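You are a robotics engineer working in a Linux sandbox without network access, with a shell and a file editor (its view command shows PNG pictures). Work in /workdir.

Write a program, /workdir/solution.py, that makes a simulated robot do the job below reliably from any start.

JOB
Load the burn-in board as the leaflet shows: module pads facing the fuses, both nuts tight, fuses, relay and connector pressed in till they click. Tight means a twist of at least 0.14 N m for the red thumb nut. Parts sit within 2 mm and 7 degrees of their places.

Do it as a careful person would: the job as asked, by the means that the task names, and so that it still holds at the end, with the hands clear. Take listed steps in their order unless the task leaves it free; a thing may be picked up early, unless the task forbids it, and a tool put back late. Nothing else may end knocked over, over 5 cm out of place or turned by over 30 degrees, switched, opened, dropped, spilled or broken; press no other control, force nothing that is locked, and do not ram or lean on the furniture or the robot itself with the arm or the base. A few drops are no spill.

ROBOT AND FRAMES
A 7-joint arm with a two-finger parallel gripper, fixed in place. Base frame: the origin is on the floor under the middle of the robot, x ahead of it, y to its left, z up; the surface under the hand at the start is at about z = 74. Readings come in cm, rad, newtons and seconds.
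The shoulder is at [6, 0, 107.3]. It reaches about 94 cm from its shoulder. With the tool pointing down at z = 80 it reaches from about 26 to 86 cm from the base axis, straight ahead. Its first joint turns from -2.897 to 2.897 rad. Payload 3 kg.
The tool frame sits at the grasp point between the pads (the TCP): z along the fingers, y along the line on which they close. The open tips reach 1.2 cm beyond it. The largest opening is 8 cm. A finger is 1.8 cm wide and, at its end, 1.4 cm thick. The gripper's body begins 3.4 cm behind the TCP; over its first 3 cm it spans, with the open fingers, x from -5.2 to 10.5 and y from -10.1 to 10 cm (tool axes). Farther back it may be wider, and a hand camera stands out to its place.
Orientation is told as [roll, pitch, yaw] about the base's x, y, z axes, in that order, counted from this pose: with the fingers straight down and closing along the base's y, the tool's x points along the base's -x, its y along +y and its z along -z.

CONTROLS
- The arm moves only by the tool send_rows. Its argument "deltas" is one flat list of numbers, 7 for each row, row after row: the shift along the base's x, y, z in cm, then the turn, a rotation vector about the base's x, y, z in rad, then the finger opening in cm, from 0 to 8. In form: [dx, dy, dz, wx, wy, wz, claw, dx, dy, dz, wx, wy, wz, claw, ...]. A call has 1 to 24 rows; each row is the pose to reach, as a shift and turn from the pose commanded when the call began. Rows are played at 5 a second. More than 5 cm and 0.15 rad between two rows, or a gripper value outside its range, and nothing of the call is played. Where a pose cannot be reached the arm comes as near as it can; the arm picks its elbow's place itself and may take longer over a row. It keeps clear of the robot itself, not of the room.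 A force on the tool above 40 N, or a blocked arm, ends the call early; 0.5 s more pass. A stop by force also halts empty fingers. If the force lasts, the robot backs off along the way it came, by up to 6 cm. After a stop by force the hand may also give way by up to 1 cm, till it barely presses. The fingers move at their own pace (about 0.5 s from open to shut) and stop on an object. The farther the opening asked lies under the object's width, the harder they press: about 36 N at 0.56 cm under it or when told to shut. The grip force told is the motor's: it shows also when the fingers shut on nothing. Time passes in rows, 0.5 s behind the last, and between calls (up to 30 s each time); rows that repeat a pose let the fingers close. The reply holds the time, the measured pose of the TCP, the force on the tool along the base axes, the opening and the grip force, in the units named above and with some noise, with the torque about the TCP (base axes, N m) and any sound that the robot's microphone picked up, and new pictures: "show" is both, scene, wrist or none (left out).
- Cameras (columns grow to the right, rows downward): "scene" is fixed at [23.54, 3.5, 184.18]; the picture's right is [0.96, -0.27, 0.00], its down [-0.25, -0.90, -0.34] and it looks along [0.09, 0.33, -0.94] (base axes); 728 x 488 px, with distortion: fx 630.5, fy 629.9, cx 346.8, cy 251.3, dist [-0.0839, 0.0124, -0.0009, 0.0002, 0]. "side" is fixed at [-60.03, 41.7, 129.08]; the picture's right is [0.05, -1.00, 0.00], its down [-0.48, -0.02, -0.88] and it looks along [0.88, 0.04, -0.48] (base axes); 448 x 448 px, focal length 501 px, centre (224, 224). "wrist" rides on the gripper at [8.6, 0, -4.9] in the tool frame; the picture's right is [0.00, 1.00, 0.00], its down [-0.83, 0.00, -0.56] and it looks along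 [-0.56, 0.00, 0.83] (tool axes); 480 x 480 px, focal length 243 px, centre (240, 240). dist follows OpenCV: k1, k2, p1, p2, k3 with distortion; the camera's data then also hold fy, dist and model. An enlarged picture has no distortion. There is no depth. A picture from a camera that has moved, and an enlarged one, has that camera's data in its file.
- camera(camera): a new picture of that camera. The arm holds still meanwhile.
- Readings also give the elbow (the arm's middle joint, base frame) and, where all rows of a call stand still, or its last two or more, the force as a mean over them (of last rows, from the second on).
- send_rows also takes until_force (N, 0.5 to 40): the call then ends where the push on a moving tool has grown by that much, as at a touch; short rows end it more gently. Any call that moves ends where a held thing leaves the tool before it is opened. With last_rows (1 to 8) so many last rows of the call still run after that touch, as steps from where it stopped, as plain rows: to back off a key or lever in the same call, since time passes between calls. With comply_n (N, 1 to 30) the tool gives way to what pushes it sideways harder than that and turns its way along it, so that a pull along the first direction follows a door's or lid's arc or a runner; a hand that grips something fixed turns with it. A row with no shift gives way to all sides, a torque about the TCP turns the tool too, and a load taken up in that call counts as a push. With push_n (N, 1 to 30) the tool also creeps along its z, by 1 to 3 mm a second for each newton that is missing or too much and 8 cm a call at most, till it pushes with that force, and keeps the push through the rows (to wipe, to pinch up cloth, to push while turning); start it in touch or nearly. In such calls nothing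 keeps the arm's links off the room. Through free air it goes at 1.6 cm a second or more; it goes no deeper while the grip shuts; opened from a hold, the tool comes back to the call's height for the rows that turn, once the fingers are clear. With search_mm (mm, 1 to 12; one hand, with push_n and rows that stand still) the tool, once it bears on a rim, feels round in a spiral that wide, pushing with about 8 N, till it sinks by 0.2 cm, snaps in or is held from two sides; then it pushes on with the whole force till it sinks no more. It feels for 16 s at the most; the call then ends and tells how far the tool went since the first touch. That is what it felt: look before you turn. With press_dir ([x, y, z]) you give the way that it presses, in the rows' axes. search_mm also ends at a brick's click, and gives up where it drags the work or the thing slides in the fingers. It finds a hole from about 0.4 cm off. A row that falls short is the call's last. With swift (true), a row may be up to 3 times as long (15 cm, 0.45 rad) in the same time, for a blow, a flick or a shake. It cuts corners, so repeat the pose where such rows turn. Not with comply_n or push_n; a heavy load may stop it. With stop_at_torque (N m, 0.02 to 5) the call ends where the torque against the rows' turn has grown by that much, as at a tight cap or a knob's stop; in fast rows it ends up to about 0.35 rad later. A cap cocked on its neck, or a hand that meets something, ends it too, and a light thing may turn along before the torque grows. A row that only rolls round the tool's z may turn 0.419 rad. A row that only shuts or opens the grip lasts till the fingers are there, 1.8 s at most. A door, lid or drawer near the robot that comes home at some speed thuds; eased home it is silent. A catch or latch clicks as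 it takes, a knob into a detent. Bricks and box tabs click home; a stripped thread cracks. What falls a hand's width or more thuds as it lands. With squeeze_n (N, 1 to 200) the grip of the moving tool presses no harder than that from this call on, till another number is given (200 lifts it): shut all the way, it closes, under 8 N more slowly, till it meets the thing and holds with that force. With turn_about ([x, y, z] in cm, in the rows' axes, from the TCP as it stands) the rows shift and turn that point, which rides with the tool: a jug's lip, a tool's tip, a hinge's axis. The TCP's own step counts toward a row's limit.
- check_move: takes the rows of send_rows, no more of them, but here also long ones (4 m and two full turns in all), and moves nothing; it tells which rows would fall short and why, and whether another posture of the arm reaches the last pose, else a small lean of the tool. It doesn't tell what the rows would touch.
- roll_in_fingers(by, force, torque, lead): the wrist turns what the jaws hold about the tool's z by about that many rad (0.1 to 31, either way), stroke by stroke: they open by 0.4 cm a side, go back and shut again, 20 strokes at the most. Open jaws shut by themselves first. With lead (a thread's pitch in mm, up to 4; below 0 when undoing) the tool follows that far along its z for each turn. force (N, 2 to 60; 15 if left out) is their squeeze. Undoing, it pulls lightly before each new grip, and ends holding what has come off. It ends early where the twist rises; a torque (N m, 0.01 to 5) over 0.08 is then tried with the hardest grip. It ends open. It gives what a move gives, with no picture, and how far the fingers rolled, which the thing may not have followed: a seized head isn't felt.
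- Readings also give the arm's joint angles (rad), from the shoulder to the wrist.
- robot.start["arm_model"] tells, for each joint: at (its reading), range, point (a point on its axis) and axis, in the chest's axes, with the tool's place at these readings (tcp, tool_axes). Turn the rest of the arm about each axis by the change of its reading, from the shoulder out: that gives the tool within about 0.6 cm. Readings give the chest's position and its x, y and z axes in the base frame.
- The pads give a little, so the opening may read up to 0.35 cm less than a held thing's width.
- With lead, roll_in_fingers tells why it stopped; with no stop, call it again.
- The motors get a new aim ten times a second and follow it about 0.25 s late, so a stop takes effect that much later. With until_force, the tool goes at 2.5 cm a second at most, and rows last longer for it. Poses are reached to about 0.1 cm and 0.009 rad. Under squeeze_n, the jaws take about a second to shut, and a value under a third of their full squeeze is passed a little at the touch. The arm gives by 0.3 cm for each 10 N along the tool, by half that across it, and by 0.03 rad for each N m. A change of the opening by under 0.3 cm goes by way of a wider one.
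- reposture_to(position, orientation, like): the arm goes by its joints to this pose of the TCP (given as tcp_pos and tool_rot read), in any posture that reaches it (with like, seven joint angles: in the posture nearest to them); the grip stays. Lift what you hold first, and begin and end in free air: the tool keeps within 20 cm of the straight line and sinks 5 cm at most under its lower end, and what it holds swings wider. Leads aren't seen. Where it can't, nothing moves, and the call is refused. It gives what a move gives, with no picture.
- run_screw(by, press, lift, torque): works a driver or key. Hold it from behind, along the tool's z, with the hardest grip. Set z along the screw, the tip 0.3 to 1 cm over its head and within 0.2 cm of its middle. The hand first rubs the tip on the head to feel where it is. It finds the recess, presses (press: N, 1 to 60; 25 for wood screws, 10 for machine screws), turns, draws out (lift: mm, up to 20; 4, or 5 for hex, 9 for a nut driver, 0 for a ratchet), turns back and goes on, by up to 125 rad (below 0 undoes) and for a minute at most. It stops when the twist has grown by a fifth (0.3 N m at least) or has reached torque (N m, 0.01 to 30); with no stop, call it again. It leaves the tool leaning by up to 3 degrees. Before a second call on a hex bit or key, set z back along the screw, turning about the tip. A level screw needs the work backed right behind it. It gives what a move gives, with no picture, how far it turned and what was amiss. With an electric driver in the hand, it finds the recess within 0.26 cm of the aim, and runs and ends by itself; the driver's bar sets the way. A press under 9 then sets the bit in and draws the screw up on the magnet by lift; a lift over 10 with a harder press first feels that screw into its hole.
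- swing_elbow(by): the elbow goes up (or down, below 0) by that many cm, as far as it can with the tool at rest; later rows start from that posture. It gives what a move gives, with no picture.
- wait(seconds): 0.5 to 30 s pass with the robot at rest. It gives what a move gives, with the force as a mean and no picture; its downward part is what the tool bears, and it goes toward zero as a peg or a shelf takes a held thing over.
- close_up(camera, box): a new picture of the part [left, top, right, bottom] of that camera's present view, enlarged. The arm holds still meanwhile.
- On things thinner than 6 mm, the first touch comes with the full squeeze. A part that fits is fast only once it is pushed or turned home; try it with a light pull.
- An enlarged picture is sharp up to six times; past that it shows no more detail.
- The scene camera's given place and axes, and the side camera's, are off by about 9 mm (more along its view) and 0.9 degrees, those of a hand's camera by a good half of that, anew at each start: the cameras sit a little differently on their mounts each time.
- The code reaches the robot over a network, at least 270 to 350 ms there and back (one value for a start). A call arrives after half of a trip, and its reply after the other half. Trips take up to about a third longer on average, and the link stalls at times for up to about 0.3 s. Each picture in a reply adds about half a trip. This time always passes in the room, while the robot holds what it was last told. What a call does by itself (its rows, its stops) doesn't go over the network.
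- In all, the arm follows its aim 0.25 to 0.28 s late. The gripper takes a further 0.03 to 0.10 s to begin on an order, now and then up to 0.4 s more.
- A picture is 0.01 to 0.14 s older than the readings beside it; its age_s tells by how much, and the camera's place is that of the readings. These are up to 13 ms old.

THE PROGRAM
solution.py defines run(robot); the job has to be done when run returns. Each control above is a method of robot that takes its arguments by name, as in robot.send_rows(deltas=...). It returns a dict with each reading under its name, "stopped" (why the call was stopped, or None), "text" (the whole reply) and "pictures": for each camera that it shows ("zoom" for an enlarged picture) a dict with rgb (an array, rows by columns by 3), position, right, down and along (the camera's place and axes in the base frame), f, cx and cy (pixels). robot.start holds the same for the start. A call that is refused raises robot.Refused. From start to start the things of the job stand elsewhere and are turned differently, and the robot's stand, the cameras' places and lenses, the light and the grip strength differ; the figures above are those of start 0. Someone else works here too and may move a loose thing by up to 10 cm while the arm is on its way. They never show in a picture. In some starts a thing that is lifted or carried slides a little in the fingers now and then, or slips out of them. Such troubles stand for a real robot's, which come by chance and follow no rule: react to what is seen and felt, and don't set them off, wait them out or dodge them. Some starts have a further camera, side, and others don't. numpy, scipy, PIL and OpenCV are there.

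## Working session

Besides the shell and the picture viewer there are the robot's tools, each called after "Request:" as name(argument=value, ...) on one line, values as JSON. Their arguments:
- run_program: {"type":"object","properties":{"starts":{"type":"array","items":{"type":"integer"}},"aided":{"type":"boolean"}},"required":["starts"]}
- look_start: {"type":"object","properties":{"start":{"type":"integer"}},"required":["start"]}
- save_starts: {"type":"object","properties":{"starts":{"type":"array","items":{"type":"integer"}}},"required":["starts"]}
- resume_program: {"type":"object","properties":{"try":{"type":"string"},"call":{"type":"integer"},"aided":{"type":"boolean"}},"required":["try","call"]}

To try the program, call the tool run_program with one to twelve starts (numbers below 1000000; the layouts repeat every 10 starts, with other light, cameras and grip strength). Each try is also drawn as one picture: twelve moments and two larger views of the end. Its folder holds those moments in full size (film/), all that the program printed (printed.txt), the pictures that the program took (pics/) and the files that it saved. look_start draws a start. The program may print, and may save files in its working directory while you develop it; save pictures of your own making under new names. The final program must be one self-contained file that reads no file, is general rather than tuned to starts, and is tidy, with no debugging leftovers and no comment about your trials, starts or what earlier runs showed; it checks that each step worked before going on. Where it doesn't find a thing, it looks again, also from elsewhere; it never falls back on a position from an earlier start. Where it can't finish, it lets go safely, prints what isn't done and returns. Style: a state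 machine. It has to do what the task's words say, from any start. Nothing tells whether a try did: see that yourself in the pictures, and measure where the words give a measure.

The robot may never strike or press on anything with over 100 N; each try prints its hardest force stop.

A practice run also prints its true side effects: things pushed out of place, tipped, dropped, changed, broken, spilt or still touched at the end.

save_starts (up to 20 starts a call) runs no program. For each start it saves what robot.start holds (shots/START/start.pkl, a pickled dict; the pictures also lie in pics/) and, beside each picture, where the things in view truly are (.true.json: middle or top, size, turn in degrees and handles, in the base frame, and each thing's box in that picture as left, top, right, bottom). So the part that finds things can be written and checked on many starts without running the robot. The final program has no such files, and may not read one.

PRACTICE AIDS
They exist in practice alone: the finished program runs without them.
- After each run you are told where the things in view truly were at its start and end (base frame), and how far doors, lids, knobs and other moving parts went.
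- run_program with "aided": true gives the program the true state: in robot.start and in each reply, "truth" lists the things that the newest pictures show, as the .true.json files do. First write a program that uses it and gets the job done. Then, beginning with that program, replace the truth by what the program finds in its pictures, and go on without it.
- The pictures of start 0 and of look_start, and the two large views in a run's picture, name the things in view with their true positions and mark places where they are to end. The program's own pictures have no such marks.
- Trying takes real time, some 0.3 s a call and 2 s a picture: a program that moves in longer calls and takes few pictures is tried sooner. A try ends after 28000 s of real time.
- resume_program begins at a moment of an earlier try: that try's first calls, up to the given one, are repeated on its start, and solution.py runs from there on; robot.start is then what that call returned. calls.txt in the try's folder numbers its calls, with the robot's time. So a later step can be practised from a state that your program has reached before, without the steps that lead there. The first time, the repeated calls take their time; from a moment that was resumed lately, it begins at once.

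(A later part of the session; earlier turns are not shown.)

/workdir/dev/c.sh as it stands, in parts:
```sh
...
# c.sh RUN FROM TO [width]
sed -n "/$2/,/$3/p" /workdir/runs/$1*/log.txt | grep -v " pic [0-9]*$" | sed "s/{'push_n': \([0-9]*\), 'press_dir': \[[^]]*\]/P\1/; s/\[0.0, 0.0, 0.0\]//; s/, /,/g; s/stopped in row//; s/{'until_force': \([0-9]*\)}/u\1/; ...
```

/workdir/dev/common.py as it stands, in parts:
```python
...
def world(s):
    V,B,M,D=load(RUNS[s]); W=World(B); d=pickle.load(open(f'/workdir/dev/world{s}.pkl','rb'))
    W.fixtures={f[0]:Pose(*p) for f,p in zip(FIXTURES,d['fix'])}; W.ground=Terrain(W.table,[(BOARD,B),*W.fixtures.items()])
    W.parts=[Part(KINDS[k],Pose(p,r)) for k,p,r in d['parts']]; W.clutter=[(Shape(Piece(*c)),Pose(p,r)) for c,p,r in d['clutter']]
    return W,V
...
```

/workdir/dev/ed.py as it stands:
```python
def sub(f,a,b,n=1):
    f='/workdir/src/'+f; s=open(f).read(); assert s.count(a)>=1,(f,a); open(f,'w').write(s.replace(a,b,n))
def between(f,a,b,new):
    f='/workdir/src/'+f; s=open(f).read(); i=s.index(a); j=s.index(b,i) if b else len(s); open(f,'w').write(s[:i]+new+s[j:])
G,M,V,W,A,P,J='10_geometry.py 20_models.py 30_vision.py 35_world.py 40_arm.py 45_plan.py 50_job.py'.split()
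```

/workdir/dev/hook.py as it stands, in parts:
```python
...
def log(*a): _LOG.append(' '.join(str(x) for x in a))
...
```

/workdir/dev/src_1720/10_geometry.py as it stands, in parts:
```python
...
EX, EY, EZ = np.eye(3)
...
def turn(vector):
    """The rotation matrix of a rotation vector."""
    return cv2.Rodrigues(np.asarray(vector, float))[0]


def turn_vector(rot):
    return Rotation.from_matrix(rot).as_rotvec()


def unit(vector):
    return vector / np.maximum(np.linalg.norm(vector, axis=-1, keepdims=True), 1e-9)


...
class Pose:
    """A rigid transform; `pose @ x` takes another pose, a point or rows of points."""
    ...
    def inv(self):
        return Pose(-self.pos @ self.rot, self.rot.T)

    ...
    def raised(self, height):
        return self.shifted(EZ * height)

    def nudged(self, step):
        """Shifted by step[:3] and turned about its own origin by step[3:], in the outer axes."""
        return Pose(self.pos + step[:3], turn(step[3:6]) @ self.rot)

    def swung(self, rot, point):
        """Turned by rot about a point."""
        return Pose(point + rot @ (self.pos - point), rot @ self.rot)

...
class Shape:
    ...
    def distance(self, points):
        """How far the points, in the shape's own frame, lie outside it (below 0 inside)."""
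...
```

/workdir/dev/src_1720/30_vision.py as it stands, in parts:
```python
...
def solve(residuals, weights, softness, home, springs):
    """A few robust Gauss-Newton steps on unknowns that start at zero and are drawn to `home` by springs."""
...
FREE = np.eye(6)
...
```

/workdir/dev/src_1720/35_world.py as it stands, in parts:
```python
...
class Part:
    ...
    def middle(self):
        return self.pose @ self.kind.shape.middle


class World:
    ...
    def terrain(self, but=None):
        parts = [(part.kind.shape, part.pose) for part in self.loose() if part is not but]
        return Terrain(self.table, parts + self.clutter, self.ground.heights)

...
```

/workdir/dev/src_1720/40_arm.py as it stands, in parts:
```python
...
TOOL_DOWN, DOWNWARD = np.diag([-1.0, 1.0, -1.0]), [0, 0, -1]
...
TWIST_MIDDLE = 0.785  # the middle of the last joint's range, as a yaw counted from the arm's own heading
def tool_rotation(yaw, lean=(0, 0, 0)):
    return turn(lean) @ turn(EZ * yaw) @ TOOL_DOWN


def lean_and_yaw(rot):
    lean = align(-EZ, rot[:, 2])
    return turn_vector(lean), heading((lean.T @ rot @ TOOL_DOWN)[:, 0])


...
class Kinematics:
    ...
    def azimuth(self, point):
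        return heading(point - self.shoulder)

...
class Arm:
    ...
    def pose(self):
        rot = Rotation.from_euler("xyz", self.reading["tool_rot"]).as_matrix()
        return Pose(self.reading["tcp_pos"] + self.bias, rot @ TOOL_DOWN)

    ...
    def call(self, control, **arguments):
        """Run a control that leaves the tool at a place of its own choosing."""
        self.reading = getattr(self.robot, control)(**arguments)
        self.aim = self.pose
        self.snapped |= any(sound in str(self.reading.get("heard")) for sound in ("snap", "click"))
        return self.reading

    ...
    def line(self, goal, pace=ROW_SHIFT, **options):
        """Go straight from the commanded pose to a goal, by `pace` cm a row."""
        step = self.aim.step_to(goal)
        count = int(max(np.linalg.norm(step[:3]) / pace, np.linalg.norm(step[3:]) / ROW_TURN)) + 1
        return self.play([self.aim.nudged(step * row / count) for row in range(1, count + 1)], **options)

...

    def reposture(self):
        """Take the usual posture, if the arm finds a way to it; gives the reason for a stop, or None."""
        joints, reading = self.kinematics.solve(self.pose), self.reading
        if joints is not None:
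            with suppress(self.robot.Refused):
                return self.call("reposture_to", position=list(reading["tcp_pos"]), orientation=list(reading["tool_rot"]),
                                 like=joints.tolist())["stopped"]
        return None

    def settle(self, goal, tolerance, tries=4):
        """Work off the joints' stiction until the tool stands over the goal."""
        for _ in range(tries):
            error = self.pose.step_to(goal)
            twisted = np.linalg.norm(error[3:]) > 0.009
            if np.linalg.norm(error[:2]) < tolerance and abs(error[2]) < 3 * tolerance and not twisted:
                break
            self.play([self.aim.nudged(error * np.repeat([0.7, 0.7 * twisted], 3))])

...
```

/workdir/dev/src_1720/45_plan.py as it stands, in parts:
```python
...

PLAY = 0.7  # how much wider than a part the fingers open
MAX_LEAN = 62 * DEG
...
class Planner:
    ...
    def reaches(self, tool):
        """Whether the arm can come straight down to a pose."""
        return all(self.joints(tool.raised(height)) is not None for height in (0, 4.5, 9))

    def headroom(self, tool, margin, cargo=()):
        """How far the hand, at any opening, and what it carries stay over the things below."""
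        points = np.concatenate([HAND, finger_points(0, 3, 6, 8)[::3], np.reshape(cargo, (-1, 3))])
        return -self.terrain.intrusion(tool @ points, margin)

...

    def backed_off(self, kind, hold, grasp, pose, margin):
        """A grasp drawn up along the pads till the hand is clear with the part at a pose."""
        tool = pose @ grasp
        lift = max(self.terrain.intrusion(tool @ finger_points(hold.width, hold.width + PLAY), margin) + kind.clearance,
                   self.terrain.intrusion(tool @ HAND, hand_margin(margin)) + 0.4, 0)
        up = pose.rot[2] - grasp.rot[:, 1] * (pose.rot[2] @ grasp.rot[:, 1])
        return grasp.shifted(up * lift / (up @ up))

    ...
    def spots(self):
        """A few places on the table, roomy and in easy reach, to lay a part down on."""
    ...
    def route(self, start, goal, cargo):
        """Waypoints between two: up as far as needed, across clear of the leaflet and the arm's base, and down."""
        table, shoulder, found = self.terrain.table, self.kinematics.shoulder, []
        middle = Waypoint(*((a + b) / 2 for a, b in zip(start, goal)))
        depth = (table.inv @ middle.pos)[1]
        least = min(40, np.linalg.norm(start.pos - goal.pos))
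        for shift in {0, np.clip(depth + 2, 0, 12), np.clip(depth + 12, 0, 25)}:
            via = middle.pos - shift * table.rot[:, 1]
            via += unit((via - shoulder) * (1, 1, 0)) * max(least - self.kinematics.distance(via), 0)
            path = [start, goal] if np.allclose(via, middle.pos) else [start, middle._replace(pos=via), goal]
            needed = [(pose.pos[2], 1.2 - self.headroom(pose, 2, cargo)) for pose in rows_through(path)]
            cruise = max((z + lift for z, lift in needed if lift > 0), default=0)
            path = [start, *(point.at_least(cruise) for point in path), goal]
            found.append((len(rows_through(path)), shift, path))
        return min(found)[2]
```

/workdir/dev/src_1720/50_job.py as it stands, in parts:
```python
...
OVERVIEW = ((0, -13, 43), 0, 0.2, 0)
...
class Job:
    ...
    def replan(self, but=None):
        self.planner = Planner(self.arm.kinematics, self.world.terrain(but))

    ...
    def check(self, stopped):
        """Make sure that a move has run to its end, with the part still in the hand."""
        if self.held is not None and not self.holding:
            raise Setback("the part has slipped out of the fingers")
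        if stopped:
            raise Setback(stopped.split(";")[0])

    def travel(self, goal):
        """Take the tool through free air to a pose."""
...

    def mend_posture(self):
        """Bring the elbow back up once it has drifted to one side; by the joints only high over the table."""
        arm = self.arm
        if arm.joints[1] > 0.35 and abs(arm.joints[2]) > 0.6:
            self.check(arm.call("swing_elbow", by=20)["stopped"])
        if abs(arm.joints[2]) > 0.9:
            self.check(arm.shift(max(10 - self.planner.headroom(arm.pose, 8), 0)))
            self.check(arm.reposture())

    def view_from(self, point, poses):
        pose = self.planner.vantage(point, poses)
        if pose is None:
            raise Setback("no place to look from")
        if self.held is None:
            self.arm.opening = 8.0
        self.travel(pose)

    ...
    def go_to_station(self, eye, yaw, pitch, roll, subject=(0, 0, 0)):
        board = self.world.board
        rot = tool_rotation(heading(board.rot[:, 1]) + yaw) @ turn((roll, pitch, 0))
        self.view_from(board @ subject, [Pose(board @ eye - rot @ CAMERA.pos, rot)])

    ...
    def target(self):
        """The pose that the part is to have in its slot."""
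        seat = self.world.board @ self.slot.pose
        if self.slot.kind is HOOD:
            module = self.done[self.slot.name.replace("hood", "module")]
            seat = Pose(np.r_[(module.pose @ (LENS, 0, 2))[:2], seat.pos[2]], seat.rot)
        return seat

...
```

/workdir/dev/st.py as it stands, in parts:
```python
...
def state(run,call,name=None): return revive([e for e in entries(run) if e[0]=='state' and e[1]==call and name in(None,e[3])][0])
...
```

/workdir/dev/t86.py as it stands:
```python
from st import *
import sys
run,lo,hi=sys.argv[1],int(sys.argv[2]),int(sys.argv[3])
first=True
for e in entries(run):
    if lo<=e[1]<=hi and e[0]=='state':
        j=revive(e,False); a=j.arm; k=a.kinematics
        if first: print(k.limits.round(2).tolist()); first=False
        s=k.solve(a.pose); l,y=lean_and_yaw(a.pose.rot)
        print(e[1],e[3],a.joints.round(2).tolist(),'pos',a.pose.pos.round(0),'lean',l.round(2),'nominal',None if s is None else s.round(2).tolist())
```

```bash
cd /workdir; grep -h "reposture_to" runs/0[34]*/log.txt | sed "s/{'position.*'like'/like/" | cut -c1-200 | head -12
```

```text
   17 t27 reposture_to like: [0.99, -0.02, -0.06, 2.38, -0.61, 0.96, 0.55]} -> [2.31, -1.35, 21.67] F [-0.3, 1.1, -0.3] w 8.0 Q [1.3, -0.0, -0.4, 2.4, -0.6, 1.0, 0.6]  
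   21 t34 reposture_to like: [0.05, -0.21, -0.0, 2.68, -0.01, 0.68, -1.34]} -> [6.1, -1.45, 18.85] F [-0.4, -0.9, 0.4] w 7.99 Q [0.1, -0.2, -0.0, 2.7, -0.0, 0.7, -1.3]  
   17 t25 reposture_to like: [-0.36, 0.08, -0.05, 2.25, -0.53, 1.08, 0.7]} -> [2.39, -1.42, 21.55] F [0.4, -0.5, -0.1] w 8.01 Q [-0.3, 0.1, -0.1, 2.2, -0.5, 1.1, 0.7]  
   17 t24 reposture_to like: [0.99, -0.04, -0.06, 2.41, -0.62, 0.96, 0.57]} -> [2.32, -1.46, 21.68] F [0.2, -0.2, -0.1] w 8.0 Q [1.1, -0.0, -0.1, 2.4, -0.6, 1.0, 0.6]  
   21 t32 reposture_to like: [0.07, -0.22, 0.0, 2.69, 0.0, 0.67, -1.33]} -> [5.06, -1.59, 18.94] F [0.4, -0.1, 0.4] w 8.01 Q [0.1, -0.2, -0.0, 2.7, 0.0, 0.7, -1.3]  
   427 t742 reposture_to like: [0.64, 0.11, 0.01, 1.74, 0.15, 1.49, 0.63]} -> [-28.17, 0.11, 38.02] F [-0.5, -0.9, 0.0] w 7.99 Q [0.6, 0.1, 0.0, 1.7, 0.2, 1.5, 0.6]  
   19 t28 reposture_to like: [-0.82, -0.23, 0.0, 2.57, 0.0, 0.8, -0.03]} -> [16.02, -5.1, 23.19] F [0.5, 0.2, 1.1] w 7.99 Q [-0.8, -0.2, -0.0, 2.6, -0.0, 0.8, -0.0]  
   21 t32 reposture_to like: [-0.61, -0.02, -0.0, 2.45, -0.0, 0.71, -1.23]} -> [5.24, -1.87, 19.1] F [0.4, 0.3, -0.2] w 8.0 Q [-0.1, -0.0, -0.5, 2.5, -0.0, 0.7, -1.2]  
   676 t1146 reposture_to like: [-0.23, -0.16, -0.0, 2.83, -0.0, 0.46, 0.28]} -> [26.36, -11.7, 12.99] F [-0.3, 0.3, 0.0] w 7.97 Q [-0.2, -0.2, 0.0, 2.8, 0.0, 0.5, 0.3]  
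   21 t32 reposture_to like: [0.73, -0.04, -0.0, 2.48, -0.0, 0.7, -1.46]} -> [5.14, -1.91, 19.09] F [0.8, 0.2, -0.4] w 8.02 Q [0.8, -0.0, -0.1, 2.5, -0.0, 0.7, -1.4]  
   19 t27 reposture_to like: [0.48, -0.17, -0.0, 2.51, -0.0, 0.8, -0.31]} -> [15.9, -5.48, 22.97] F [0.1, 0.6, 0.3] w 7.98 Q [0.5, -0.2, 0.0, 2.5, 0.0, 0.8, -0.3]  
   19 t28 reposture_to like: [0.47, -0.17, -0.0, 2.51, -0.0, 0.8, -0.32]} -> [15.96, -5.42, 23.0] F [-0.1, 0.1, 0.7] w 8.0 Q [0.5, -0.2, -0.0, 2.5, 0.0, 0.8, -0.3]  
```

```bash
cd /workdir/dev; echo $PYTHONPATH; PYTHONPATH=$PYTHONPATH:. python3 t86.py 047_start127 159 215
```

```text
[[-2.86, 2.86], [-1.73, 1.73], [-2.86, 2.86], [0.1, 3.04], [-2.86, 2.86], [-0.58, 3.12], [-3.65, 2.08]]
159 choose [0.97, -0.15, -0.64, 2.31, -0.11, 0.96, 0.08] pos [ 53.  15. 104.] lean [ 0. -0.  0.] nominal [0.32, -0.12, 0.0, 2.31, 0.0, 0.95, -0.0]
159 inspect [0.97, -0.15, -0.64, 2.31, -0.11, 0.96, 0.08] pos [ 53.  15. 104.] lean [ 0. -0.  0.] nominal [0.32, -0.12, 0.0, 2.31, 0.0, 0.95, -0.0]
163 pick [1.0, 0.3, -0.43, 2.41, 0.28, 0.47, -0.2] pos [49. 25. 84.] lean [ 0. -0.  0.] nominal [0.53, 0.27, 0.0, 2.42, 0.0, 0.45, -0.01]
170 lay_down [1.51, 0.69, -0.7, 2.24, -0.83, 0.76, -0.67] pos [49. 26. 80.] lean [-0.76 -0.63  0.  ] nominal [0.92, 0.54, -0.12, 2.2, -1.17, 1.04, -0.5]
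177 choose [-1.43, 0.84, 0.56, 1.83, -2.79, -0.57, 1.28] pos [ 46. -31.  81.] lean [ 0.3  -0.52  0.  ] nominal [-0.87, 0.37, 0.13, 2.36, 1.2, 0.56, -2.37]
177 inspect [-1.43, 0.84, 0.56, 1.83, -2.79, -0.57, 1.28] pos [ 46. -31.  81.] lean [ 0.3  -0.52  0.  ] nominal [-0.87, 0.37, 0.13, 2.36, 1.2, 0.56, -2.37]
180 recover [-1.12, 0.69, 0.38, 1.82, -2.88, -0.57, 1.57] pos [ 48. -29.  83.] lean [ 0.18 -0.36  0.  ] nominal [-0.72, 0.32, 0.11, 2.39, 0.94, 0.39, -2.0]
182 look_nearby [-1.12, 0.65, 0.38, 1.85, -2.86, -0.56, 1.57] pos [ 48. -29.  84.] lean [ 0.16 -0.36  0.  ] nominal [-0.71, 0.28, 0.1, 2.41, 0.93, 0.39, -1.99]
185 recover [-1.04, 0.57, 0.3, 1.88, -2.83, -0.57, 1.73] pos [ 48. -29.  86.] lean [ 0.12 -0.34  0.  ] nominal [-0.68, 0.22, 0.09, 2.45, 0.84, 0.36, -1.74]
187 survey [-1.04, 0.54, 0.3, 1.9, -2.82, -0.58, 1.72] pos [ 48. -28.  87.] lean [ 0.11 -0.35  0.  ] nominal [-0.68, 0.18, 0.08, 2.47, 0.83, 0.38, -1.72]
190 recover [-0.78, 0.34, 0.19, 2.06, -2.84, -0.58, 2.0] pos [ 47. -20.  91.] lean [ 0.08 -0.28  0.  ] nominal [-0.5, -0.01, 0.05, 2.63, 0.58, 0.36, -1.27]
192 look_nearby [-0.77, 0.32, 0.18, 2.08, -2.84, -0.57, 2.0] pos [ 47. -20.  91.] lean [ 0.07 -0.29  0.  ] nominal [-0.49, -0.03, 0.05, 2.64, 0.57, 0.35, -1.26]
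195 recover [-0.76, 0.31, 0.16, 2.08, -2.84, -0.57, 2.05] pos [ 47. -21.  92.] lean [ 0.06 -0.29  0.  ] nominal [-0.5, -0.04, 0.05, 2.65, 0.55, 0.34, -1.2]
197 look_nearby [-0.75, 0.3, 0.16, 2.08, -2.84, -0.58, 2.05] pos [ 47. -21.  92.] lean [ 0.06 -0.29  0.  ] nominal [-0.5, -0.06, 0.05, 2.65, 0.54, 0.35, -1.18]
200 recover [-0.77, 0.29, 0.16, 2.09, -2.83, -0.57, 2.04] pos [ 47. -21.  92.] lean [ 0.05 -0.3   0.  ] nominal [-0.5, -0.06, 0.05, 2.66, 0.55, 0.34, -1.2]
202 survey [-0.77, 0.27, 0.16, 2.1, -2.81, -0.57, 2.02] pos [ 47. -21.  93.] lean [ 0.05 -0.31  0.  ] nominal [-0.51, -0.08, 0.05, 2.66, 0.56, 0.35, -1.2]
205 recover [-0.81, 0.26, 0.22, 2.12, -2.84, -0.57, 2.05] pos [ 47. -20.  93.] lean [ 0.05 -0.31  0.  ] nominal [-0.49, -0.1, 0.05, 2.68, 0.55, 0.36, -1.19]
207 look_nearby [-0.81, 0.25, 0.22, 2.12, -2.84, -0.58, 2.05] pos [ 46. -20.  93.] lean [ 0.05 -0.31  0.  ] nominal [-0.5, -0.12, 0.05, 2.68, 0.54, 0.37, -1.18]
210 recover [-0.83, 0.24, 0.22, 2.12, -2.82, -0.57, 2.04] pos [ 46. -20.  93.] lean [ 0.05 -0.32  0.  ] nominal [-0.5, -0.12, 0.05, 2.68, 0.56, 0.36, -1.2]
212 look_nearby [-0.82, 0.23, 0.22, 2.12, -2.82, -0.58, 2.04] pos [ 46. -20.  94.] lean [ 0.05 -0.32  0.  ] nominal [-0.51, -0.13, 0.05, 2.69, 0.54, 0.37, -1.18]
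215 recover [-0.9, 0.23, 0.29, 2.13, -2.84, -0.57, 2.05] pos [ 46. -21.  94.] lean [ 0.05 -0.32  0.  ] nominal [-0.51, -0.13, 0.05, 2.69, 0.56, 0.37, -1.19]
```

```bash
cd /workdir/dev; cat ed.py; cat build.py; grep -n "LEAFLET" ../src/20_models.py | head -5; sed -n '/^LEAFLET/,+4p' ../src/20_models.py; sed -n '/^class Pose/,/^def /p' ../src/10_geometry.py | grep -E "def |\"\"\""
```

```text
def sub(f,a,b,n=1):
    f='/workdir/src/'+f; s=open(f).read(); assert s.count(a)>=1,(f,a); open(f,'w').write(s.replace(a,b,n))
def between(f,a,b,new):
    f='/workdir/src/'+f; s=open(f).read(); i=s.index(a); j=s.index(b,i) if b else len(s); open(f,'w').write(s[:i]+new+s[j:])
G,M,V,W,A,P,J='10_geometry.py 20_models.py 30_vision.py 35_world.py 40_arm.py 45_plan.py 50_job.py'.split()
"""build.py [dev] [stop=EXPR] [resume=RUN:CALL] [extra.py ...]"""
import sys,glob,pickle,zlib,base64
s=''.join(open(f).read().strip('\n')+'\n\n\n' for f in sorted(glob.glob('/workdir/src/*.py'))).rstrip()+'\n'
if sys.argv[1:]: s+='\n\n'+open('/workdir/dev/hook.py').read()
for f in sys.argv[1:]:
    if f.startswith('stop='): s+=f'\ndef STOP(job,name): return {f[5:]}\n'
    elif f.startswith('resume='):
        r,c=f[7:].split(':')[:2]; d=glob.glob(f'/workdir/runs/{r}*')[0]; L=[e for e in pickle.load(open(d+'/states.pkl','rb')) if e[0]=='state' and e[1]==int(c)]
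        e=([e for e in L if e[3]==f[7:].split(':')[-1]] or L)[0]; print(d,e[3])
        s+=f'\nRESUME=({e[1]},{e[3]!r},{base64.b64encode(zlib.compress(e[4]))!r})\n'
    elif f!='dev': s+='\n\n'+open(f).read()
compile(s,'solution.py','exec'); open('/workdir/solution.py','w').write(s)
50:LEAFLET = Shape(box("cream", 0, 15, 42, 30, -0.3, 0))
51:LEAFLET_FOOT = Shape(box("cream", 0, 1.5, 42, 3, -0.3, 0))
56:            (LEAFLET, LEAFLET_FOOT, Pose((2, 17, 0.55 - BOARD_HEIGHT), turn(EX * 60.3 * DEG)))]
LEAFLET = Shape(box("cream", 0, 15, 42, 30, -0.3, 0))
LEAFLET_FOOT = Shape(box("cream", 0, 1.5, 42, 3, -0.3, 0))

# What stands round the board, the piece of it to look for, and about where to begin looking.
FIXTURES = [(LEFT_TRAY, LEFT_TRAY, Pose((-25.5, -1.5, -BOARD_HEIGHT))),
    """A rigid transform; `pose @ x` takes another pose, a point or rows of points."""
    def __init__(self, pos=(0, 0, 0), rot=None):
    def __matmul__(self, other):
    def inv(self):
    def shifted(self, shift):
    def raised(self, height):
    def nudged(self, step):
        """Shifted by step[:3] and turned about its own origin by step[3:], in the outer axes."""
    def swung(self, rot, point):
        """Turned by rot about a point."""
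    def step_to(self, other):
def flat_pose(x, y, z, yaw=0.0):
```

```bash
cd /workdir/dev; cp -r ../src src_1815; cat > e1.py <<'E'
from ed import *
between(A,"    def reposture(self):","    def settle(",'''    def rear(self, height):
        """Lift the tool, by a swing about the shoulder where the wrist is at its end."""
        kinematics, top = self.kinematics, self.pose.pos[2] + height
        stopped = self.shift(height)
        if stopped or self.pose.pos[2] > top - 1:
            return stopped
        self.aim = self.pose
        axis = unit(np.cross(self.aim.pos - kinematics.shoulder, EZ))
        angle = (top - self.aim.pos[2]) / kinematics.distance(self.aim.pos)
        return self.line(self.aim.swung(turn(axis * angle), kinematics.shoulder), until_force=8)

    def reposture(self, goals):
        """Go by the joints to the first goal that the arm finds a way to in its usual posture; gives a stop's reason."""
        for goal in goals:
            joints, angles = self.kinematics.solve(goal), Rotation.from_matrix(goal.rot @ TOOL_DOWN).as_euler("xyz")
            if joints is not None:
                with suppress(self.robot.Refused):
                    return self.call("reposture_to", position=(goal.pos - self.bias).tolist(),
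                                     orientation=angles.tolist(), like=joints.tolist())["stopped"]
        return None

''')
between(J,"    def mend_posture(self):","    def view_from(",'''    def mend_posture(self):
        """Undo a drift of the elbow to one side or a flip of the wrist; by the joints only high over the table."""
        arm = self.arm
        if arm.joints[1] > 0.35 and abs(arm.joints[2]) > 0.6:
            self.check(arm.call("swing_elbow", by=20)["stopped"])
        if abs(arm.joints[2]) > 0.9 or abs(arm.joints[4]) > 2:
            self.check(arm.rear(max(10 - self.planner.headroom(arm.pose, 8), 0)))
            self.check(arm.reposture([arm.pose, *self.planner.havens(arm.pose)]))

''')
sub(P,"    def backed_off(",'''    def havens(self, tool):
        """Upright poses high in the open, the nearest to a tool pose first."""
        places = [self.terrain.table @ (x, -6, 32) for x in (-30, 0, 30)]
        return [Pose(place, tool_rotation(self.kinematics.azimuth(place) + TWIST_MIDDLE + twist))
                for place in sorted(places, key=lambda place: np.linalg.norm(place - tool.pos)) for twist in (0, 1.5, -1.5)]

    def backed_off(''')
between(P,"        for shift in {0, np.clip(depth","            needed =",'''        # A leaning tool is set upright on a long way, or the wrist might flip and the elbow drift.
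        winding = np.linalg.norm(start.lean) + np.linalg.norm(goal.lean) > 0.6 and (
            least > 15 or np.linalg.norm(start.lean - goal.lean) > 0.5) and UPRIGHT[0]
        for shift in {0, np.clip(depth + 2, 0, 12), np.clip(depth + 12, 0, 25)}:
            place = middle.pos - shift * table.rot[:, 1]
            place += unit((place - shoulder) * (1, 1, 0)) * max(least - self.kinematics.distance(place), 0)
            upright = winding and self.kinematics.distance(place) < 72
            via = middle._replace(pos=place, lean=middle.lean * (not upright))
            path = [start, via, goal] if upright or not np.allclose(place, middle.pos) else [start, goal]
''')
sub(P,"PLAY = 0.7","UPRIGHT=[True]\nPLAY = 0.7")
E
PYTHONPATH=$PYTHONPATH:. python3 e1.py
cat > x_post.py <<'E'
def stress(job):
    arm=job.arm; job.replan(); P=job.planner; B=job.world.board; r=np.random.default_rng(int(abs(B.pos[0]*1000))%1000); poses=[]
    while len(poses)<36:
        big=len(poses)%2==0; m=r.uniform(.5,1.05) if big else r.uniform(0,.6); a=r.uniform(0,2*np.pi)
        pos=(B@(r.uniform(-34,34),r.uniform(-12,10),0) if big else r.choice(P.spots())+EZ*1.5)+EZ*r.uniform(7,9)
        p=Pose(pos,tool_rotation(r.uniform(-np.pi,np.pi),m*np.array([np.cos(a),np.sin(a),0])))
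        if P.reaches(p.raised(-4)) and P.joints(p) is not None and P.headroom(p,2)>2: poses.append(p)
    for mode in (False,True):
        UPRIGHT[0]=mode; n=dict(short=0,flip=0,drift=0,extra=0,stuck=0)
        for i,p in enumerate(poses):
            _S['state']='stress'; log('== move',mode,i,(B.inv@p.pos).round(0),lean_and_yaw(p.rot)[0].round(2)); c=_S['n']
            try: job.travel(p)
            except Setback as e:
                n['short']+=1; log('   SETBACK',e)
                try: job.go_to_station(*OVERVIEW)
                except Setback as e: n['stuck']+=1; log('   STUCK',e)
            q=arm.joints; n['flip']+=abs(q[4])>2; n['drift']+=abs(q[2])>.9; log('   end',q.round(1).tolist(),'nominal',P.joints(p).round(1).tolist())
        builtins.print(mode,{k:int(v) for k,v in n.items()})
def STOP(job,name):
    if name=='choose': stress(job); return True
def print(*a): log('   >',*a)
E
cd ..; python3 dev/build.py dev/x_post.py
```

```text
(no output)
```

Request:
run_program(starts=[127,618,123,125,129,121])

```text
start 127: the program ran to its end; ended at 560 s after 177 calls; force stops 0; side effects: none; picture: runs/048_start127/film.png
truly, at the start (base frame, cm): camera module middle [48.2, 58.6, 75.3], turned 136.0 degrees; lens hood middle [38.8, 59.0, 74.9], turned 58.0 degrees; camera module middle [35.4, 49.6, 75.3], turned -123.0 degrees; lens hood middle [35.2, 33.8, 74.9], turned 116.0 degrees; camera module middle [34.8, 17.6, 75.3], turned 84.0 degrees; lens hood middle [65.9, 44.8, 74.9], turned -175.0 degrees; camera module middle [44.7, 39.3, 75.8], turned -180.0 degrees; lens hood middle [37.7, 23.2, 74.9], turned 167.0 degrees; camera module middle [55.4, 59.9, 75.3], turned -59.0 degrees; lens hood middle [41.2,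 15.6, 74.9], turned -61.0 degrees; camera module middle [51.4, 36.8, 75.8], turned -5.0 degrees; lens hood middle [37.7, 9.6, 74.9], turned -57.0 degrees; hold-down plate middle [59.4, -16.7, 76.5], turned -87.0 degrees; red thumb nut middle [36.1, 3.1, 74.7], turned -66.0 degrees; red thumb nut middle [42.0, -25.5, 74.7], turned -40.0 degrees; purple blade fuse middle [53.1, 0.0, 74.8], turned -50.0 degrees
truly, at the end (base frame, cm): camera module middle [48.2, 58.6, 75.3], turned 136.0 degrees; lens hood middle [38.8, 59.0, 74.9], turned 58.0 degrees; camera module middle [35.4, 49.6, 75.3], turned -123.0 degrees; lens hood middle [35.2, 33.8, 74.9], turned 116.0 degrees; camera module middle [34.8, 17.6, 75.3], turned 84.0 degrees; lens hood middle [65.9, 44.8, 74.9], turned -175.0 degrees; camera module middle [44.7, 39.3, 75.8], turned -180.0 degrees; lens hood middle [37.7, 23.2, 74.9], turned 167.0 degrees; camera module middle [55.4, 59.9, 75.3], turned -59.0 degrees; lens hood middle [41.2, 15.6, 74.9], turned -61.0 degrees; camera module middle [51.4, 36.8, 75.8], turned -5.0 degrees; lens hood middle [37.7, 9.6, 74.9], turned -57.0 degrees; hold-down plate middle [59.4, -16.7, 76.5], turned -87.0 degrees; red thumb nut middle [36.1, 3.1, 74.7], turned -66.0 degrees; red thumb nut middle [42.0, -25.5, 74.7], turned -40.0 degrees; purple blade fuse middle [53.1, 0.0, 74.8], turned -50.0 degrees
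False {'short': 0, 'flip': 0, 'drift': 5, 'extra': 0, 'stuck': 0}
True {'short': 0, 'flip': 0, 'drift': 5, 'extra': 0, 'stuck': 0}

start 618: the program ran to its end; ended at 523 s after 160 calls; force stops 0; side effects: none; picture: runs/048_start618/film.png
truly, at the start (base frame, cm): camera module middle [30.8, 72.3, 75.3], turned -130.0 degrees; lens hood middle [26.5, 61.2, 75.5], turned -153.0 degrees; camera module middle [13.8, 44.6, 75.8], turned -177.0 degrees; lens hood middle [30.1, 21.2, 74.9], turned -5.0 degrees; camera module middle [54.1, 38.1, 75.3], turned -46.0 degrees; lens hood middle [14.0, 33.2, 74.9], turned 34.0 degrees; camera module middle [8.2, 64.4, 75.3], turned 50.0 degrees; lens hood middle [14.9, 37.7, 74.9], turned 149.0 degrees; camera module middle [20.3, 71.1, 75.3], turned 28.0 degrees; lens hood middle [17.8, 35.9, 74.9], turned 65.0 degrees; camera module middle [21.7, 30.1, 75.3], turned -109.0 degrees; lens hood middle [7.2, 43.7, 74.9], turned -38.0 degrees; hold-down plate middle [71.5, 21.5, 76.0], turned 56.0 degrees; red thumb nut middle [54.4, 19.8, 75.2], turned -13.0 degrees; red thumb nut middle [43.5, 6.5, 74.7], turned -33.0 degrees; purple blade fuse middle [33.6, 17.2, 74.3], turned 73.0 degrees
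truly, at the end (base frame, cm): camera module middle [30.8, 72.3, 75.3], turned -130.0 degrees; lens hood middle [26.5, 61.2, 75.5], turned -153.0 degrees; camera module middle [13.8, 44.6, 75.8], turned -177.0 degrees; lens hood middle [30.1, 21.2, 74.9], turned -5.0 degrees; camera module middle [54.1, 38.1, 75.3], turned -46.0 degrees; lens hood middle [14.0, 33.2, 74.9], turned 34.0 degrees; camera module middle [8.2, 64.4, 75.3], turned 50.0 degrees; lens hood middle [14.9, 37.7, 74.9], turned 149.0 degrees; camera module middle [20.3, 71.1, 75.3], turned 28.0 degrees; lens hood middle [17.8, 35.9, 74.9], turned 65.0 degrees; camera module middle [21.7, 30.1, 75.3], turned -109.0 degrees; lens hood middle [7.2, 43.7, 74.9], turned -38.0 degrees; hold-down plate middle [71.5, 21.5, 76.0], turned 56.0 degrees; red thumb nut middle [54.4, 19.8, 75.2], turned -13.0 degrees; red thumb nut middle [43.5, 6.5, 74.7], turned -33.0 degrees; purple blade fuse middle [33.6, 17.2, 74.3], turned 73.0 degrees
False {'short': 0, 'flip': 0, 'drift': 2, 'extra': 0, 'stuck': 0}
True {'short': 0, 'flip': 0, 'drift': 2, 'extra': 0, 'stuck': 0}

start 123: the program ran to its end; ended at 551 s after 168 calls; force stops 0; side effects: none; picture: runs/048_start123/film.png
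truly, at the start (base frame, cm): camera module middle [78.7, 5.9, 75.3], turned 63.0 degrees; lens hood middle [59.1, -4.5, 75.4], turned -13.0 degrees; camera module middle [63.6, -8.8, 75.8], turned 86.0 degrees; lens hood middle [52.1, -0.2, 74.9], turned -16.0 degrees; camera module middle [72.1, 13.0, 75.3], turned 140.0 degrees; lens hood middle [58.6, 9.4, 74.9], turned -87.0 degrees; camera module middle [45.0, -6.1, 75.3], turned 144.0 degrees; lens hood middle [81.5, -1.5, 74.9], turned 3.0 degrees; camera module middle [86.4, -11.5, 75.3], turned -85.0 degrees; lens hood middle [39.0, -11.7, 74.9], turned 65.0 degrees; camera module middle [41.9, -15.3, 75.3], turned -132.0 degrees; lens hood middle [68.4, -24.1, 74.7], turned -37.0 degrees; hold-down plate middle [25.8, -58.6, 76.0], turned -31.0 degrees; red thumb nut middle [38.5, -50.4, 75.2], turned -144.0 degrees; red thumb nut middle [34.2, -23.5, 74.7], turned -89.0 degrees; purple blade fuse middle [36.5, -19.6, 74.3], turned -37.0 degrees
truly, at the end (base frame, cm): camera module middle [84.4, 7.4, 75.3], turned 63.0 degrees; lens hood middle [59.1, -4.5, 75.4], turned -13.0 degrees; camera module middle [63.6, -8.8, 75.8], turned 86.0 degrees; lens hood middle [52.1, -0.2, 74.9], turned -16.0 degrees; camera module middle [72.1, 13.0, 75.3], turned 140.0 degrees; lens hood middle [58.6, 9.4, 74.9], turned -87.0 degrees; camera module middle [45.0, -6.1, 75.3], turned 144.0 degrees; lens hood middle [81.5, -1.5, 74.9], turned 3.0 degrees; camera module middle [86.4, -11.5, 75.3], turned -85.0 degrees; lens hood middle [39.0, -11.7, 74.9], turned 65.0 degrees; camera module middle [41.9, -15.3, 75.3], turned -132.0 degrees; lens hood middle [68.4, -24.1, 74.7], turned -37.0 degrees; hold-down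 plate middle [25.8, -58.6, 76.0], turned -31.0 degrees; red thumb nut middle [38.5, -50.4, 75.2], turned -144.0 degrees; red thumb nut middle [34.2, -23.5, 74.7], turned -89.0 degrees; purple blade fuse middle [36.5, -19.6, 74.3], turned -37.0 degrees
False {'short': 0, 'flip': 0, 'drift': 0, 'extra': 0, 'stuck': 0}
True {'short': 0, 'flip': 0, 'drift': 1, 'extra': 0, 'stuck': 0}

start 125: the program ran to its end; ended at 504 s after 154 calls; force stops 0; side effects: none; picture: runs/048_start125/film.png
truly, at the start (base frame, cm): camera module middle [16.2, 51.7, 75.3], turned -6.0 degrees; lens hood middle [33.4, 73.0, 74.9], turned -131.0 degrees; camera module middle [-4.4, 72.0, 75.3], turned -96.0 degrees; lens hood middle [6.2, 71.8, 75.4], turned 149.0 degrees; camera module middle [25.5, 74.5, 75.8], turned -45.0 degrees; lens hood middle [24.5, 47.5, 74.9], turned 80.0 degrees; camera module middle [1.1, 81.7, 75.3], turned 1.0 degrees; lens hood middle [21.5, 43.3, 74.9], turned 15.0 degrees; camera module middle [-1.4, 63.4, 75.3], turned 33.0 degrees; lens hood middle [6.9, 59.5, 74.9], turned 105.0 degrees; camera module middle [28.5, 84.0, 75.3], turned 19.0 degrees; lens hood middle [12.6, 72.8, 75.4], turned 134.0 degrees; hold-down plate middle [66.3, 33.2, 76.5], turned 111.0 degrees; red thumb nut middle [62.8, 15.5, 74.7], turned -103.0 degrees; red thumb nut middle [47.3, 23.7, 75.2], turned -78.0 degrees; purple blade fuse middle [46.7, 17.7, 74.3], turned 149.0 degrees
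truly, at the end (base frame, cm): camera module middle [16.2, 51.7, 75.3], turned -6.0 degrees; lens hood middle [33.4, 73.0, 74.9], turned -131.0 degrees; camera module middle [-4.4, 72.0, 75.3], turned -96.0 degrees; lens hood middle [6.2, 71.8, 75.4], turned 149.0 degrees; camera module middle [25.5, 74.5, 75.8], turned -45.0 degrees; lens hood middle [24.5, 47.5, 74.9], turned 80.0 degrees; camera module middle [1.1, 81.7, 75.3], turned 1.0 degrees; lens hood middle [21.5, 43.3, 74.9], turned 15.0 degrees; camera module middle [-1.4, 63.4, 75.3], turned 33.0 degrees; lens hood middle [6.9, 59.5, 74.9], turned 105.0 degrees; camera module middle [28.5, 84.0, 75.3], turned 19.0 degrees; lens hood middle [12.6, 72.8, 75.4], turned 134.0 degrees; hold-down plate middle [66.3, 33.2, 76.5], turned 111.0 degrees; red thumb nut middle [62.8, 15.5, 74.7], turned -103.0 degrees; red thumb nut middle [47.3, 23.7, 75.2], turned -78.0 degrees; purple blade fuse middle [46.7, 17.7, 74.3], turned 149.0 degrees
False {'short': 0, 'flip': 0, 'drift': 1, 'extra': 0, 'stuck': 0}
True {'short': 0, 'flip': 0, 'drift': 0, 'extra': 0, 'stuck': 0}

start 129: the program ran to its end; ended at 488 s after 150 calls; force stops 0; side effects: none; picture: runs/048_start129/film.png
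truly, at the start (base frame, cm): camera module middle [60.3, 11.8, 75.8], turned -117.0 degrees; lens hood middle [63.5, 20.5, 74.9], turned 121.0 degrees; camera module middle [70.1, -1.6, 75.8], turned -135.0 degrees; lens hood middle [61.3, 23.1, 74.9], turned 23.0 degrees; camera module middle [70.9, 24.5, 75.3], turned 131.0 degrees; lens hood middle [88.8, -8.1, 74.9], turned 44.0 degrees; camera module middle [46.5, 12.9, 75.3], turned -177.0 degrees; lens hood middle [76.8, -4.9, 74.9], turned -75.0 degrees; camera module middle [37.5, -5.2, 75.3], turned -50.0 degrees; lens hood middle [79.6, 4.2, 74.9], turned 126.0 degrees; camera module middle [54.5, 18.5, 75.3], turned -54.0 degrees; lens hood middle [59.9, 3.6, 75.4], turned 131.0 degrees; hold-down plate middle [28.9, -46.1, 76.5], turned -126.0 degrees; red thumb nut middle [11.1, -32.5, 75.2], turned 132.0 degrees; red thumb nut middle [10.6, -43.3, 74.7], turned 119.0 degrees; purple blade fuse middle [24.1, -23.1, 74.8], turned -126.0 degrees
truly, at the end (base frame, cm): camera module middle [60.3, 11.8, 75.8], turned -117.0 degrees; lens hood middle [63.5, 20.5, 74.9], turned 121.0 degrees; camera module middle [70.1, -1.6, 75.8], turned -135.0 degrees; lens hood middle [61.3, 23.1, 74.9], turned 23.0 degrees; camera module middle [70.9, 24.5, 75.3], turned 131.0 degrees; lens hood middle [88.8, -8.1, 74.9], turned 44.0 degrees; camera module middle [46.5, 12.9, 75.3], turned -177.0 degrees; lens hood middle [76.8, -4.9, 74.9], turned -75.0 degrees; camera module middle [37.5, -5.2, 75.3], turned -50.0 degrees; lens hood middle [79.6, 4.2, 74.9], turned 126.0 degrees; camera module middle [54.5, 18.5, 75.3], turned -54.0 degrees; lens hood middle [59.9, 3.6, 75.4], turned 131.0 degrees; hold-down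 plate middle [28.9, -46.1, 76.5], turned -126.0 degrees; red thumb nut middle [11.1, -32.5, 75.2], turned 132.0 degrees; red thumb nut middle [10.6, -43.3, 74.7], turned 119.0 degrees; purple blade fuse middle [24.1, -23.1, 74.8], turned -126.0 degrees
False {'short': 0, 'flip': 0, 'drift': 2, 'extra': 0, 'stuck': 0}
True {'short': 0, 'flip': 0, 'drift': 0, 'extra': 0, 'stuck': 0}

start 121: the program ran to its end; ended at 552 s after 172 calls; force stops 0; side effects: none; picture: runs/048_start121/film.png
truly, at the start (base frame, cm): camera module middle [65.8, 45.2, 75.3], turned -92.0 degrees; lens hood middle [50.6, 50.6, 74.9], turned 160.0 degrees; camera module middle [36.8, 28.9, 75.8], turned -109.0 degrees; lens hood middle [34.7, 20.9, 74.9], turned -111.0 degrees; camera module middle [30.7, 32.5, 75.3], turned -165.0 degrees; lens hood middle [38.7, 49.8, 74.9], turned -163.0 degrees; camera module middle [44.2, 48.3, 75.3], turned 150.0 degrees; lens hood middle [65.2, 32.3, 74.9], turned -98.0 degrees; camera module middle [60.5, 45.6, 75.3], turned 104.0 degrees; lens hood middle [29.2, 13.0, 74.9], turned -179.0 degrees; camera module middle [46.2, 40.4, 75.8], turned 163.0 degrees; lens hood middle [34.1, 16.9, 74.9], turned -146.0 degrees; hold-down plate middle [58.2, -28.0, 76.5], turned -48.0 degrees; red thumb nut middle [33.3, 4.8, 74.7], turned -13.0 degrees; red thumb nut middle [38.9, -37.3, 74.7], turned 27.0 degrees; purple blade fuse middle [44.6, -37.0, 74.3], turned -94.0 degrees
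truly, at the end (base frame, cm): camera module middle [65.8, 45.2, 75.3], turned -92.0 degrees; lens hood middle [50.6, 50.6, 74.9], turned 160.0 degrees; camera module middle [36.8, 28.9, 75.8], turned -109.0 degrees; lens hood middle [34.7, 20.9, 74.9], turned -111.0 degrees; camera module middle [30.7, 32.5, 75.3], turned -165.0 degrees; lens hood middle [38.7, 49.8, 74.9], turned -163.0 degrees; camera module middle [44.2, 48.3, 75.3], turned 150.0 degrees; lens hood middle [65.2, 32.3, 74.9], turned -98.0 degrees; camera module middle [60.5, 45.6, 75.3], turned 104.0 degrees; lens hood middle [29.2, 13.0, 74.9], turned -179.0 degrees; camera module middle [46.2, 40.4, 75.8], turned 163.0 degrees; lens hood middle [34.1, 16.9, 74.9], turned -146.0 degrees; hold-down plate middle [58.2, -28.0, 76.5], turned -48.0 degrees; red thumb nut middle [33.3, 4.8, 74.7], turned -13.0 degrees; red thumb nut middle [38.9, -37.3, 74.7], turned 27.0 degrees; purple blade fuse middle [44.6, -37.0, 74.3], turned -94.0 degrees
False {'short': 0, 'flip': 0, 'drift': 6, 'extra': 0, 'stuck': 0}
True {'short': 0, 'flip': 0, 'drift': 1, 'extra': 0, 'stuck': 0}
```

```bash
cd /workdir/dev; cat > t87.py <<'E'
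from st import *
out={}
for run,call in(('047_start127',170),('047_start618',511)):
    j=state(run,call,'lay_down'); a=j.arm.pose; g=(j.move.target@j.held.inv).raised(2.5); B=j.world.board
    out[round(B.pos[0])]=[(p.pos.round(2).tolist(),turn_vector(p.rot).round(4).tolist()) for p in(a,g)]
open('x_post2.py','w').write(f'CASES={out!r}\n'+'''
def stress(job):
    arm=job.arm; job.replan(); P=job.planner; B=job.world.board
    a,g=[Pose(p,turn(np.array(r))) for p,r in CASES[min(CASES,key=lambda x:abs(x-B.pos[0]))]]
    for mode in (False,True):
      for up,dy in ((1.5,0),(1.5,.15),(3,-.15)):
        UPRIGHT[0]=True; _S['state']='stress'; log('== case',mode,up,dy)
        try:
            job.go_to_station(*OVERVIEW); arm.opening=3; job.travel(a.raised(up+3).nudged(FREE[5]*dy)); job.travel(a.raised(up).nudged(FREE[5]*dy)); log('   start',arm.joints.round(1).tolist())
            UPRIGHT[0]=mode; job.travel(g.raised(up).nudged(FREE[5]*dy)); log('   end',arm.joints.round(1).tolist())
            job.travel(Pose(g.pos+EZ*10,tool_rotation(arm.kinematics.azimuth(g.pos)))); log('   after',arm.joints.round(1).tolist())
        except Setback as e: log('   SETBACK',e,arm.joints.round(1).tolist())
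def STOP(job,name):
    if name=='choose': stress(job); return True
def print(*a): log('   >',*a)
''')
E
PYTHONPATH=$PYTHONPATH:. python3 t87.py; cd ..; python3 dev/build.py dev/x_post2.py
```

```text
(no output)
```

Request:
run_program(starts=[127,618])

```text
start 127: the program ran to its end; ended at 233 s after 88 calls; force stops 0; side effects: none; picture: runs/049_start127/film.png
truly, at the start (base frame, cm): camera module middle [48.2, 58.6, 75.3], turned 136.0 degrees; lens hood middle [38.8, 59.0, 74.9], turned 58.0 degrees; camera module middle [35.4, 49.6, 75.3], turned -123.0 degrees; lens hood middle [35.2, 33.8, 74.9], turned 116.0 degrees; camera module middle [34.8, 17.6, 75.3], turned 84.0 degrees; lens hood middle [65.9, 44.8, 74.9], turned -175.0 degrees; camera module middle [44.7, 39.3, 75.8], turned -180.0 degrees; lens hood middle [37.7, 23.2, 74.9], turned 167.0 degrees; camera module middle [55.4, 59.9, 75.3], turned -59.0 degrees; lens hood middle [41.2, 15.6, 74.9], turned -61.0 degrees; camera module middle [51.4, 36.8, 75.8], turned -5.0 degrees; lens hood middle [37.7, 9.6, 74.9], turned -57.0 degrees; hold-down plate middle [59.4, -16.7, 76.5], turned -87.0 degrees; red thumb nut middle [36.1, 3.1, 74.7], turned -66.0 degrees; red thumb nut middle [42.0, -25.5, 74.7], turned -40.0 degrees; purple blade fuse middle [53.1, 0.0, 74.8], turned -50.0 degrees
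truly, at the end (base frame, cm): camera module middle [48.2, 58.6, 75.3], turned 136.0 degrees; lens hood middle [38.8, 59.0, 74.9], turned 58.0 degrees; camera module middle [35.4, 49.6, 75.3], turned -123.0 degrees; lens hood middle [35.2, 33.8, 74.9], turned 116.0 degrees; camera module middle [34.8, 17.6, 75.3], turned 84.0 degrees; lens hood middle [65.9, 44.8, 74.9], turned -175.0 degrees; camera module middle [44.7, 39.3, 75.8], turned -180.0 degrees; lens hood middle [37.7, 23.2, 74.9], turned 167.0 degrees; camera module middle [55.4, 59.9, 75.3], turned -59.0 degrees; lens hood middle [41.2, 15.6, 74.9], turned -61.0 degrees; camera module middle [51.4, 36.8, 75.8], turned -5.0 degrees; lens hood middle [37.7, 9.6, 74.9], turned -57.0 degrees; hold-down plate middle [59.4, -16.7, 76.5], turned -87.0 degrees; red thumb nut middle [36.1, 3.1, 74.7], turned -66.0 degrees; red thumb nut middle [42.0, -25.5, 74.7], turned -40.0 degrees; purple blade fuse middle [53.1, 0.0, 74.8], turned -50.0 degrees

start 618: the program ran to its end; ended at 232 s after 92 calls; force stops 0; side effects: none; picture: runs/049_start618/film.png
truly, at the start (base frame, cm): camera module middle [30.8, 72.3, 75.3], turned -130.0 degrees; lens hood middle [26.5, 61.2, 75.5], turned -153.0 degrees; camera module middle [13.8, 44.6, 75.8], turned -177.0 degrees; lens hood middle [30.1, 21.2, 74.9], turned -5.0 degrees; camera module middle [54.1, 38.1, 75.3], turned -46.0 degrees; lens hood middle [14.0, 33.2, 74.9], turned 34.0 degrees; camera module middle [8.2, 64.4, 75.3], turned 50.0 degrees; lens hood middle [14.9, 37.7, 74.9], turned 149.0 degrees; camera module middle [20.3, 71.1, 75.3], turned 28.0 degrees; lens hood middle [17.8, 35.9, 74.9], turned 65.0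 degrees; camera module middle [21.7, 30.1, 75.3], turned -109.0 degrees; lens hood middle [7.2, 43.7, 74.9], turned -38.0 degrees; hold-down plate middle [71.5, 21.5, 76.0], turned 56.0 degrees; red thumb nut middle [54.4, 19.8, 75.2], turned -13.0 degrees; red thumb nut middle [43.5, 6.5, 74.7], turned -33.0 degrees; purple blade fuse middle [33.6, 17.2, 74.3], turned 73.0 degrees
truly, at the end (base frame, cm): camera module middle [30.8, 72.3, 75.3], turned -130.0 degrees; lens hood middle [26.5, 61.2, 75.5], turned -153.0 degrees; camera module middle [13.8, 44.6, 75.8], turned -177.0 degrees; lens hood middle [30.1, 21.2, 74.9], turned -5.0 degrees; camera module middle [54.1, 38.1, 75.3], turned -46.0 degrees; lens hood middle [14.0, 33.2, 74.9], turned 34.0 degrees; camera module middle [8.2, 64.4, 75.3], turned 50.0 degrees; lens hood middle [14.9, 37.7, 74.9], turned 149.0 degrees; camera module middle [20.3, 71.1, 75.3], turned 28.0 degrees; lens hood middle [17.8, 35.9, 74.9], turned 65.0 degrees; camera module middle [21.7, 30.1, 75.3], turned -109.0 degrees; lens hood middle [7.2, 43.7, 74.9], turned -38.0 degrees; hold-down plate middle [71.5, 21.5, 76.0], turned 56.0 degrees; red thumb nut middle [54.4, 19.8, 75.2], turned -13.0 degrees; red thumb nut middle [43.5, 6.5, 74.7], turned -33.0 degrees; purple blade fuse middle [33.6, 17.2, 74.3], turned 73.0 degrees
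```

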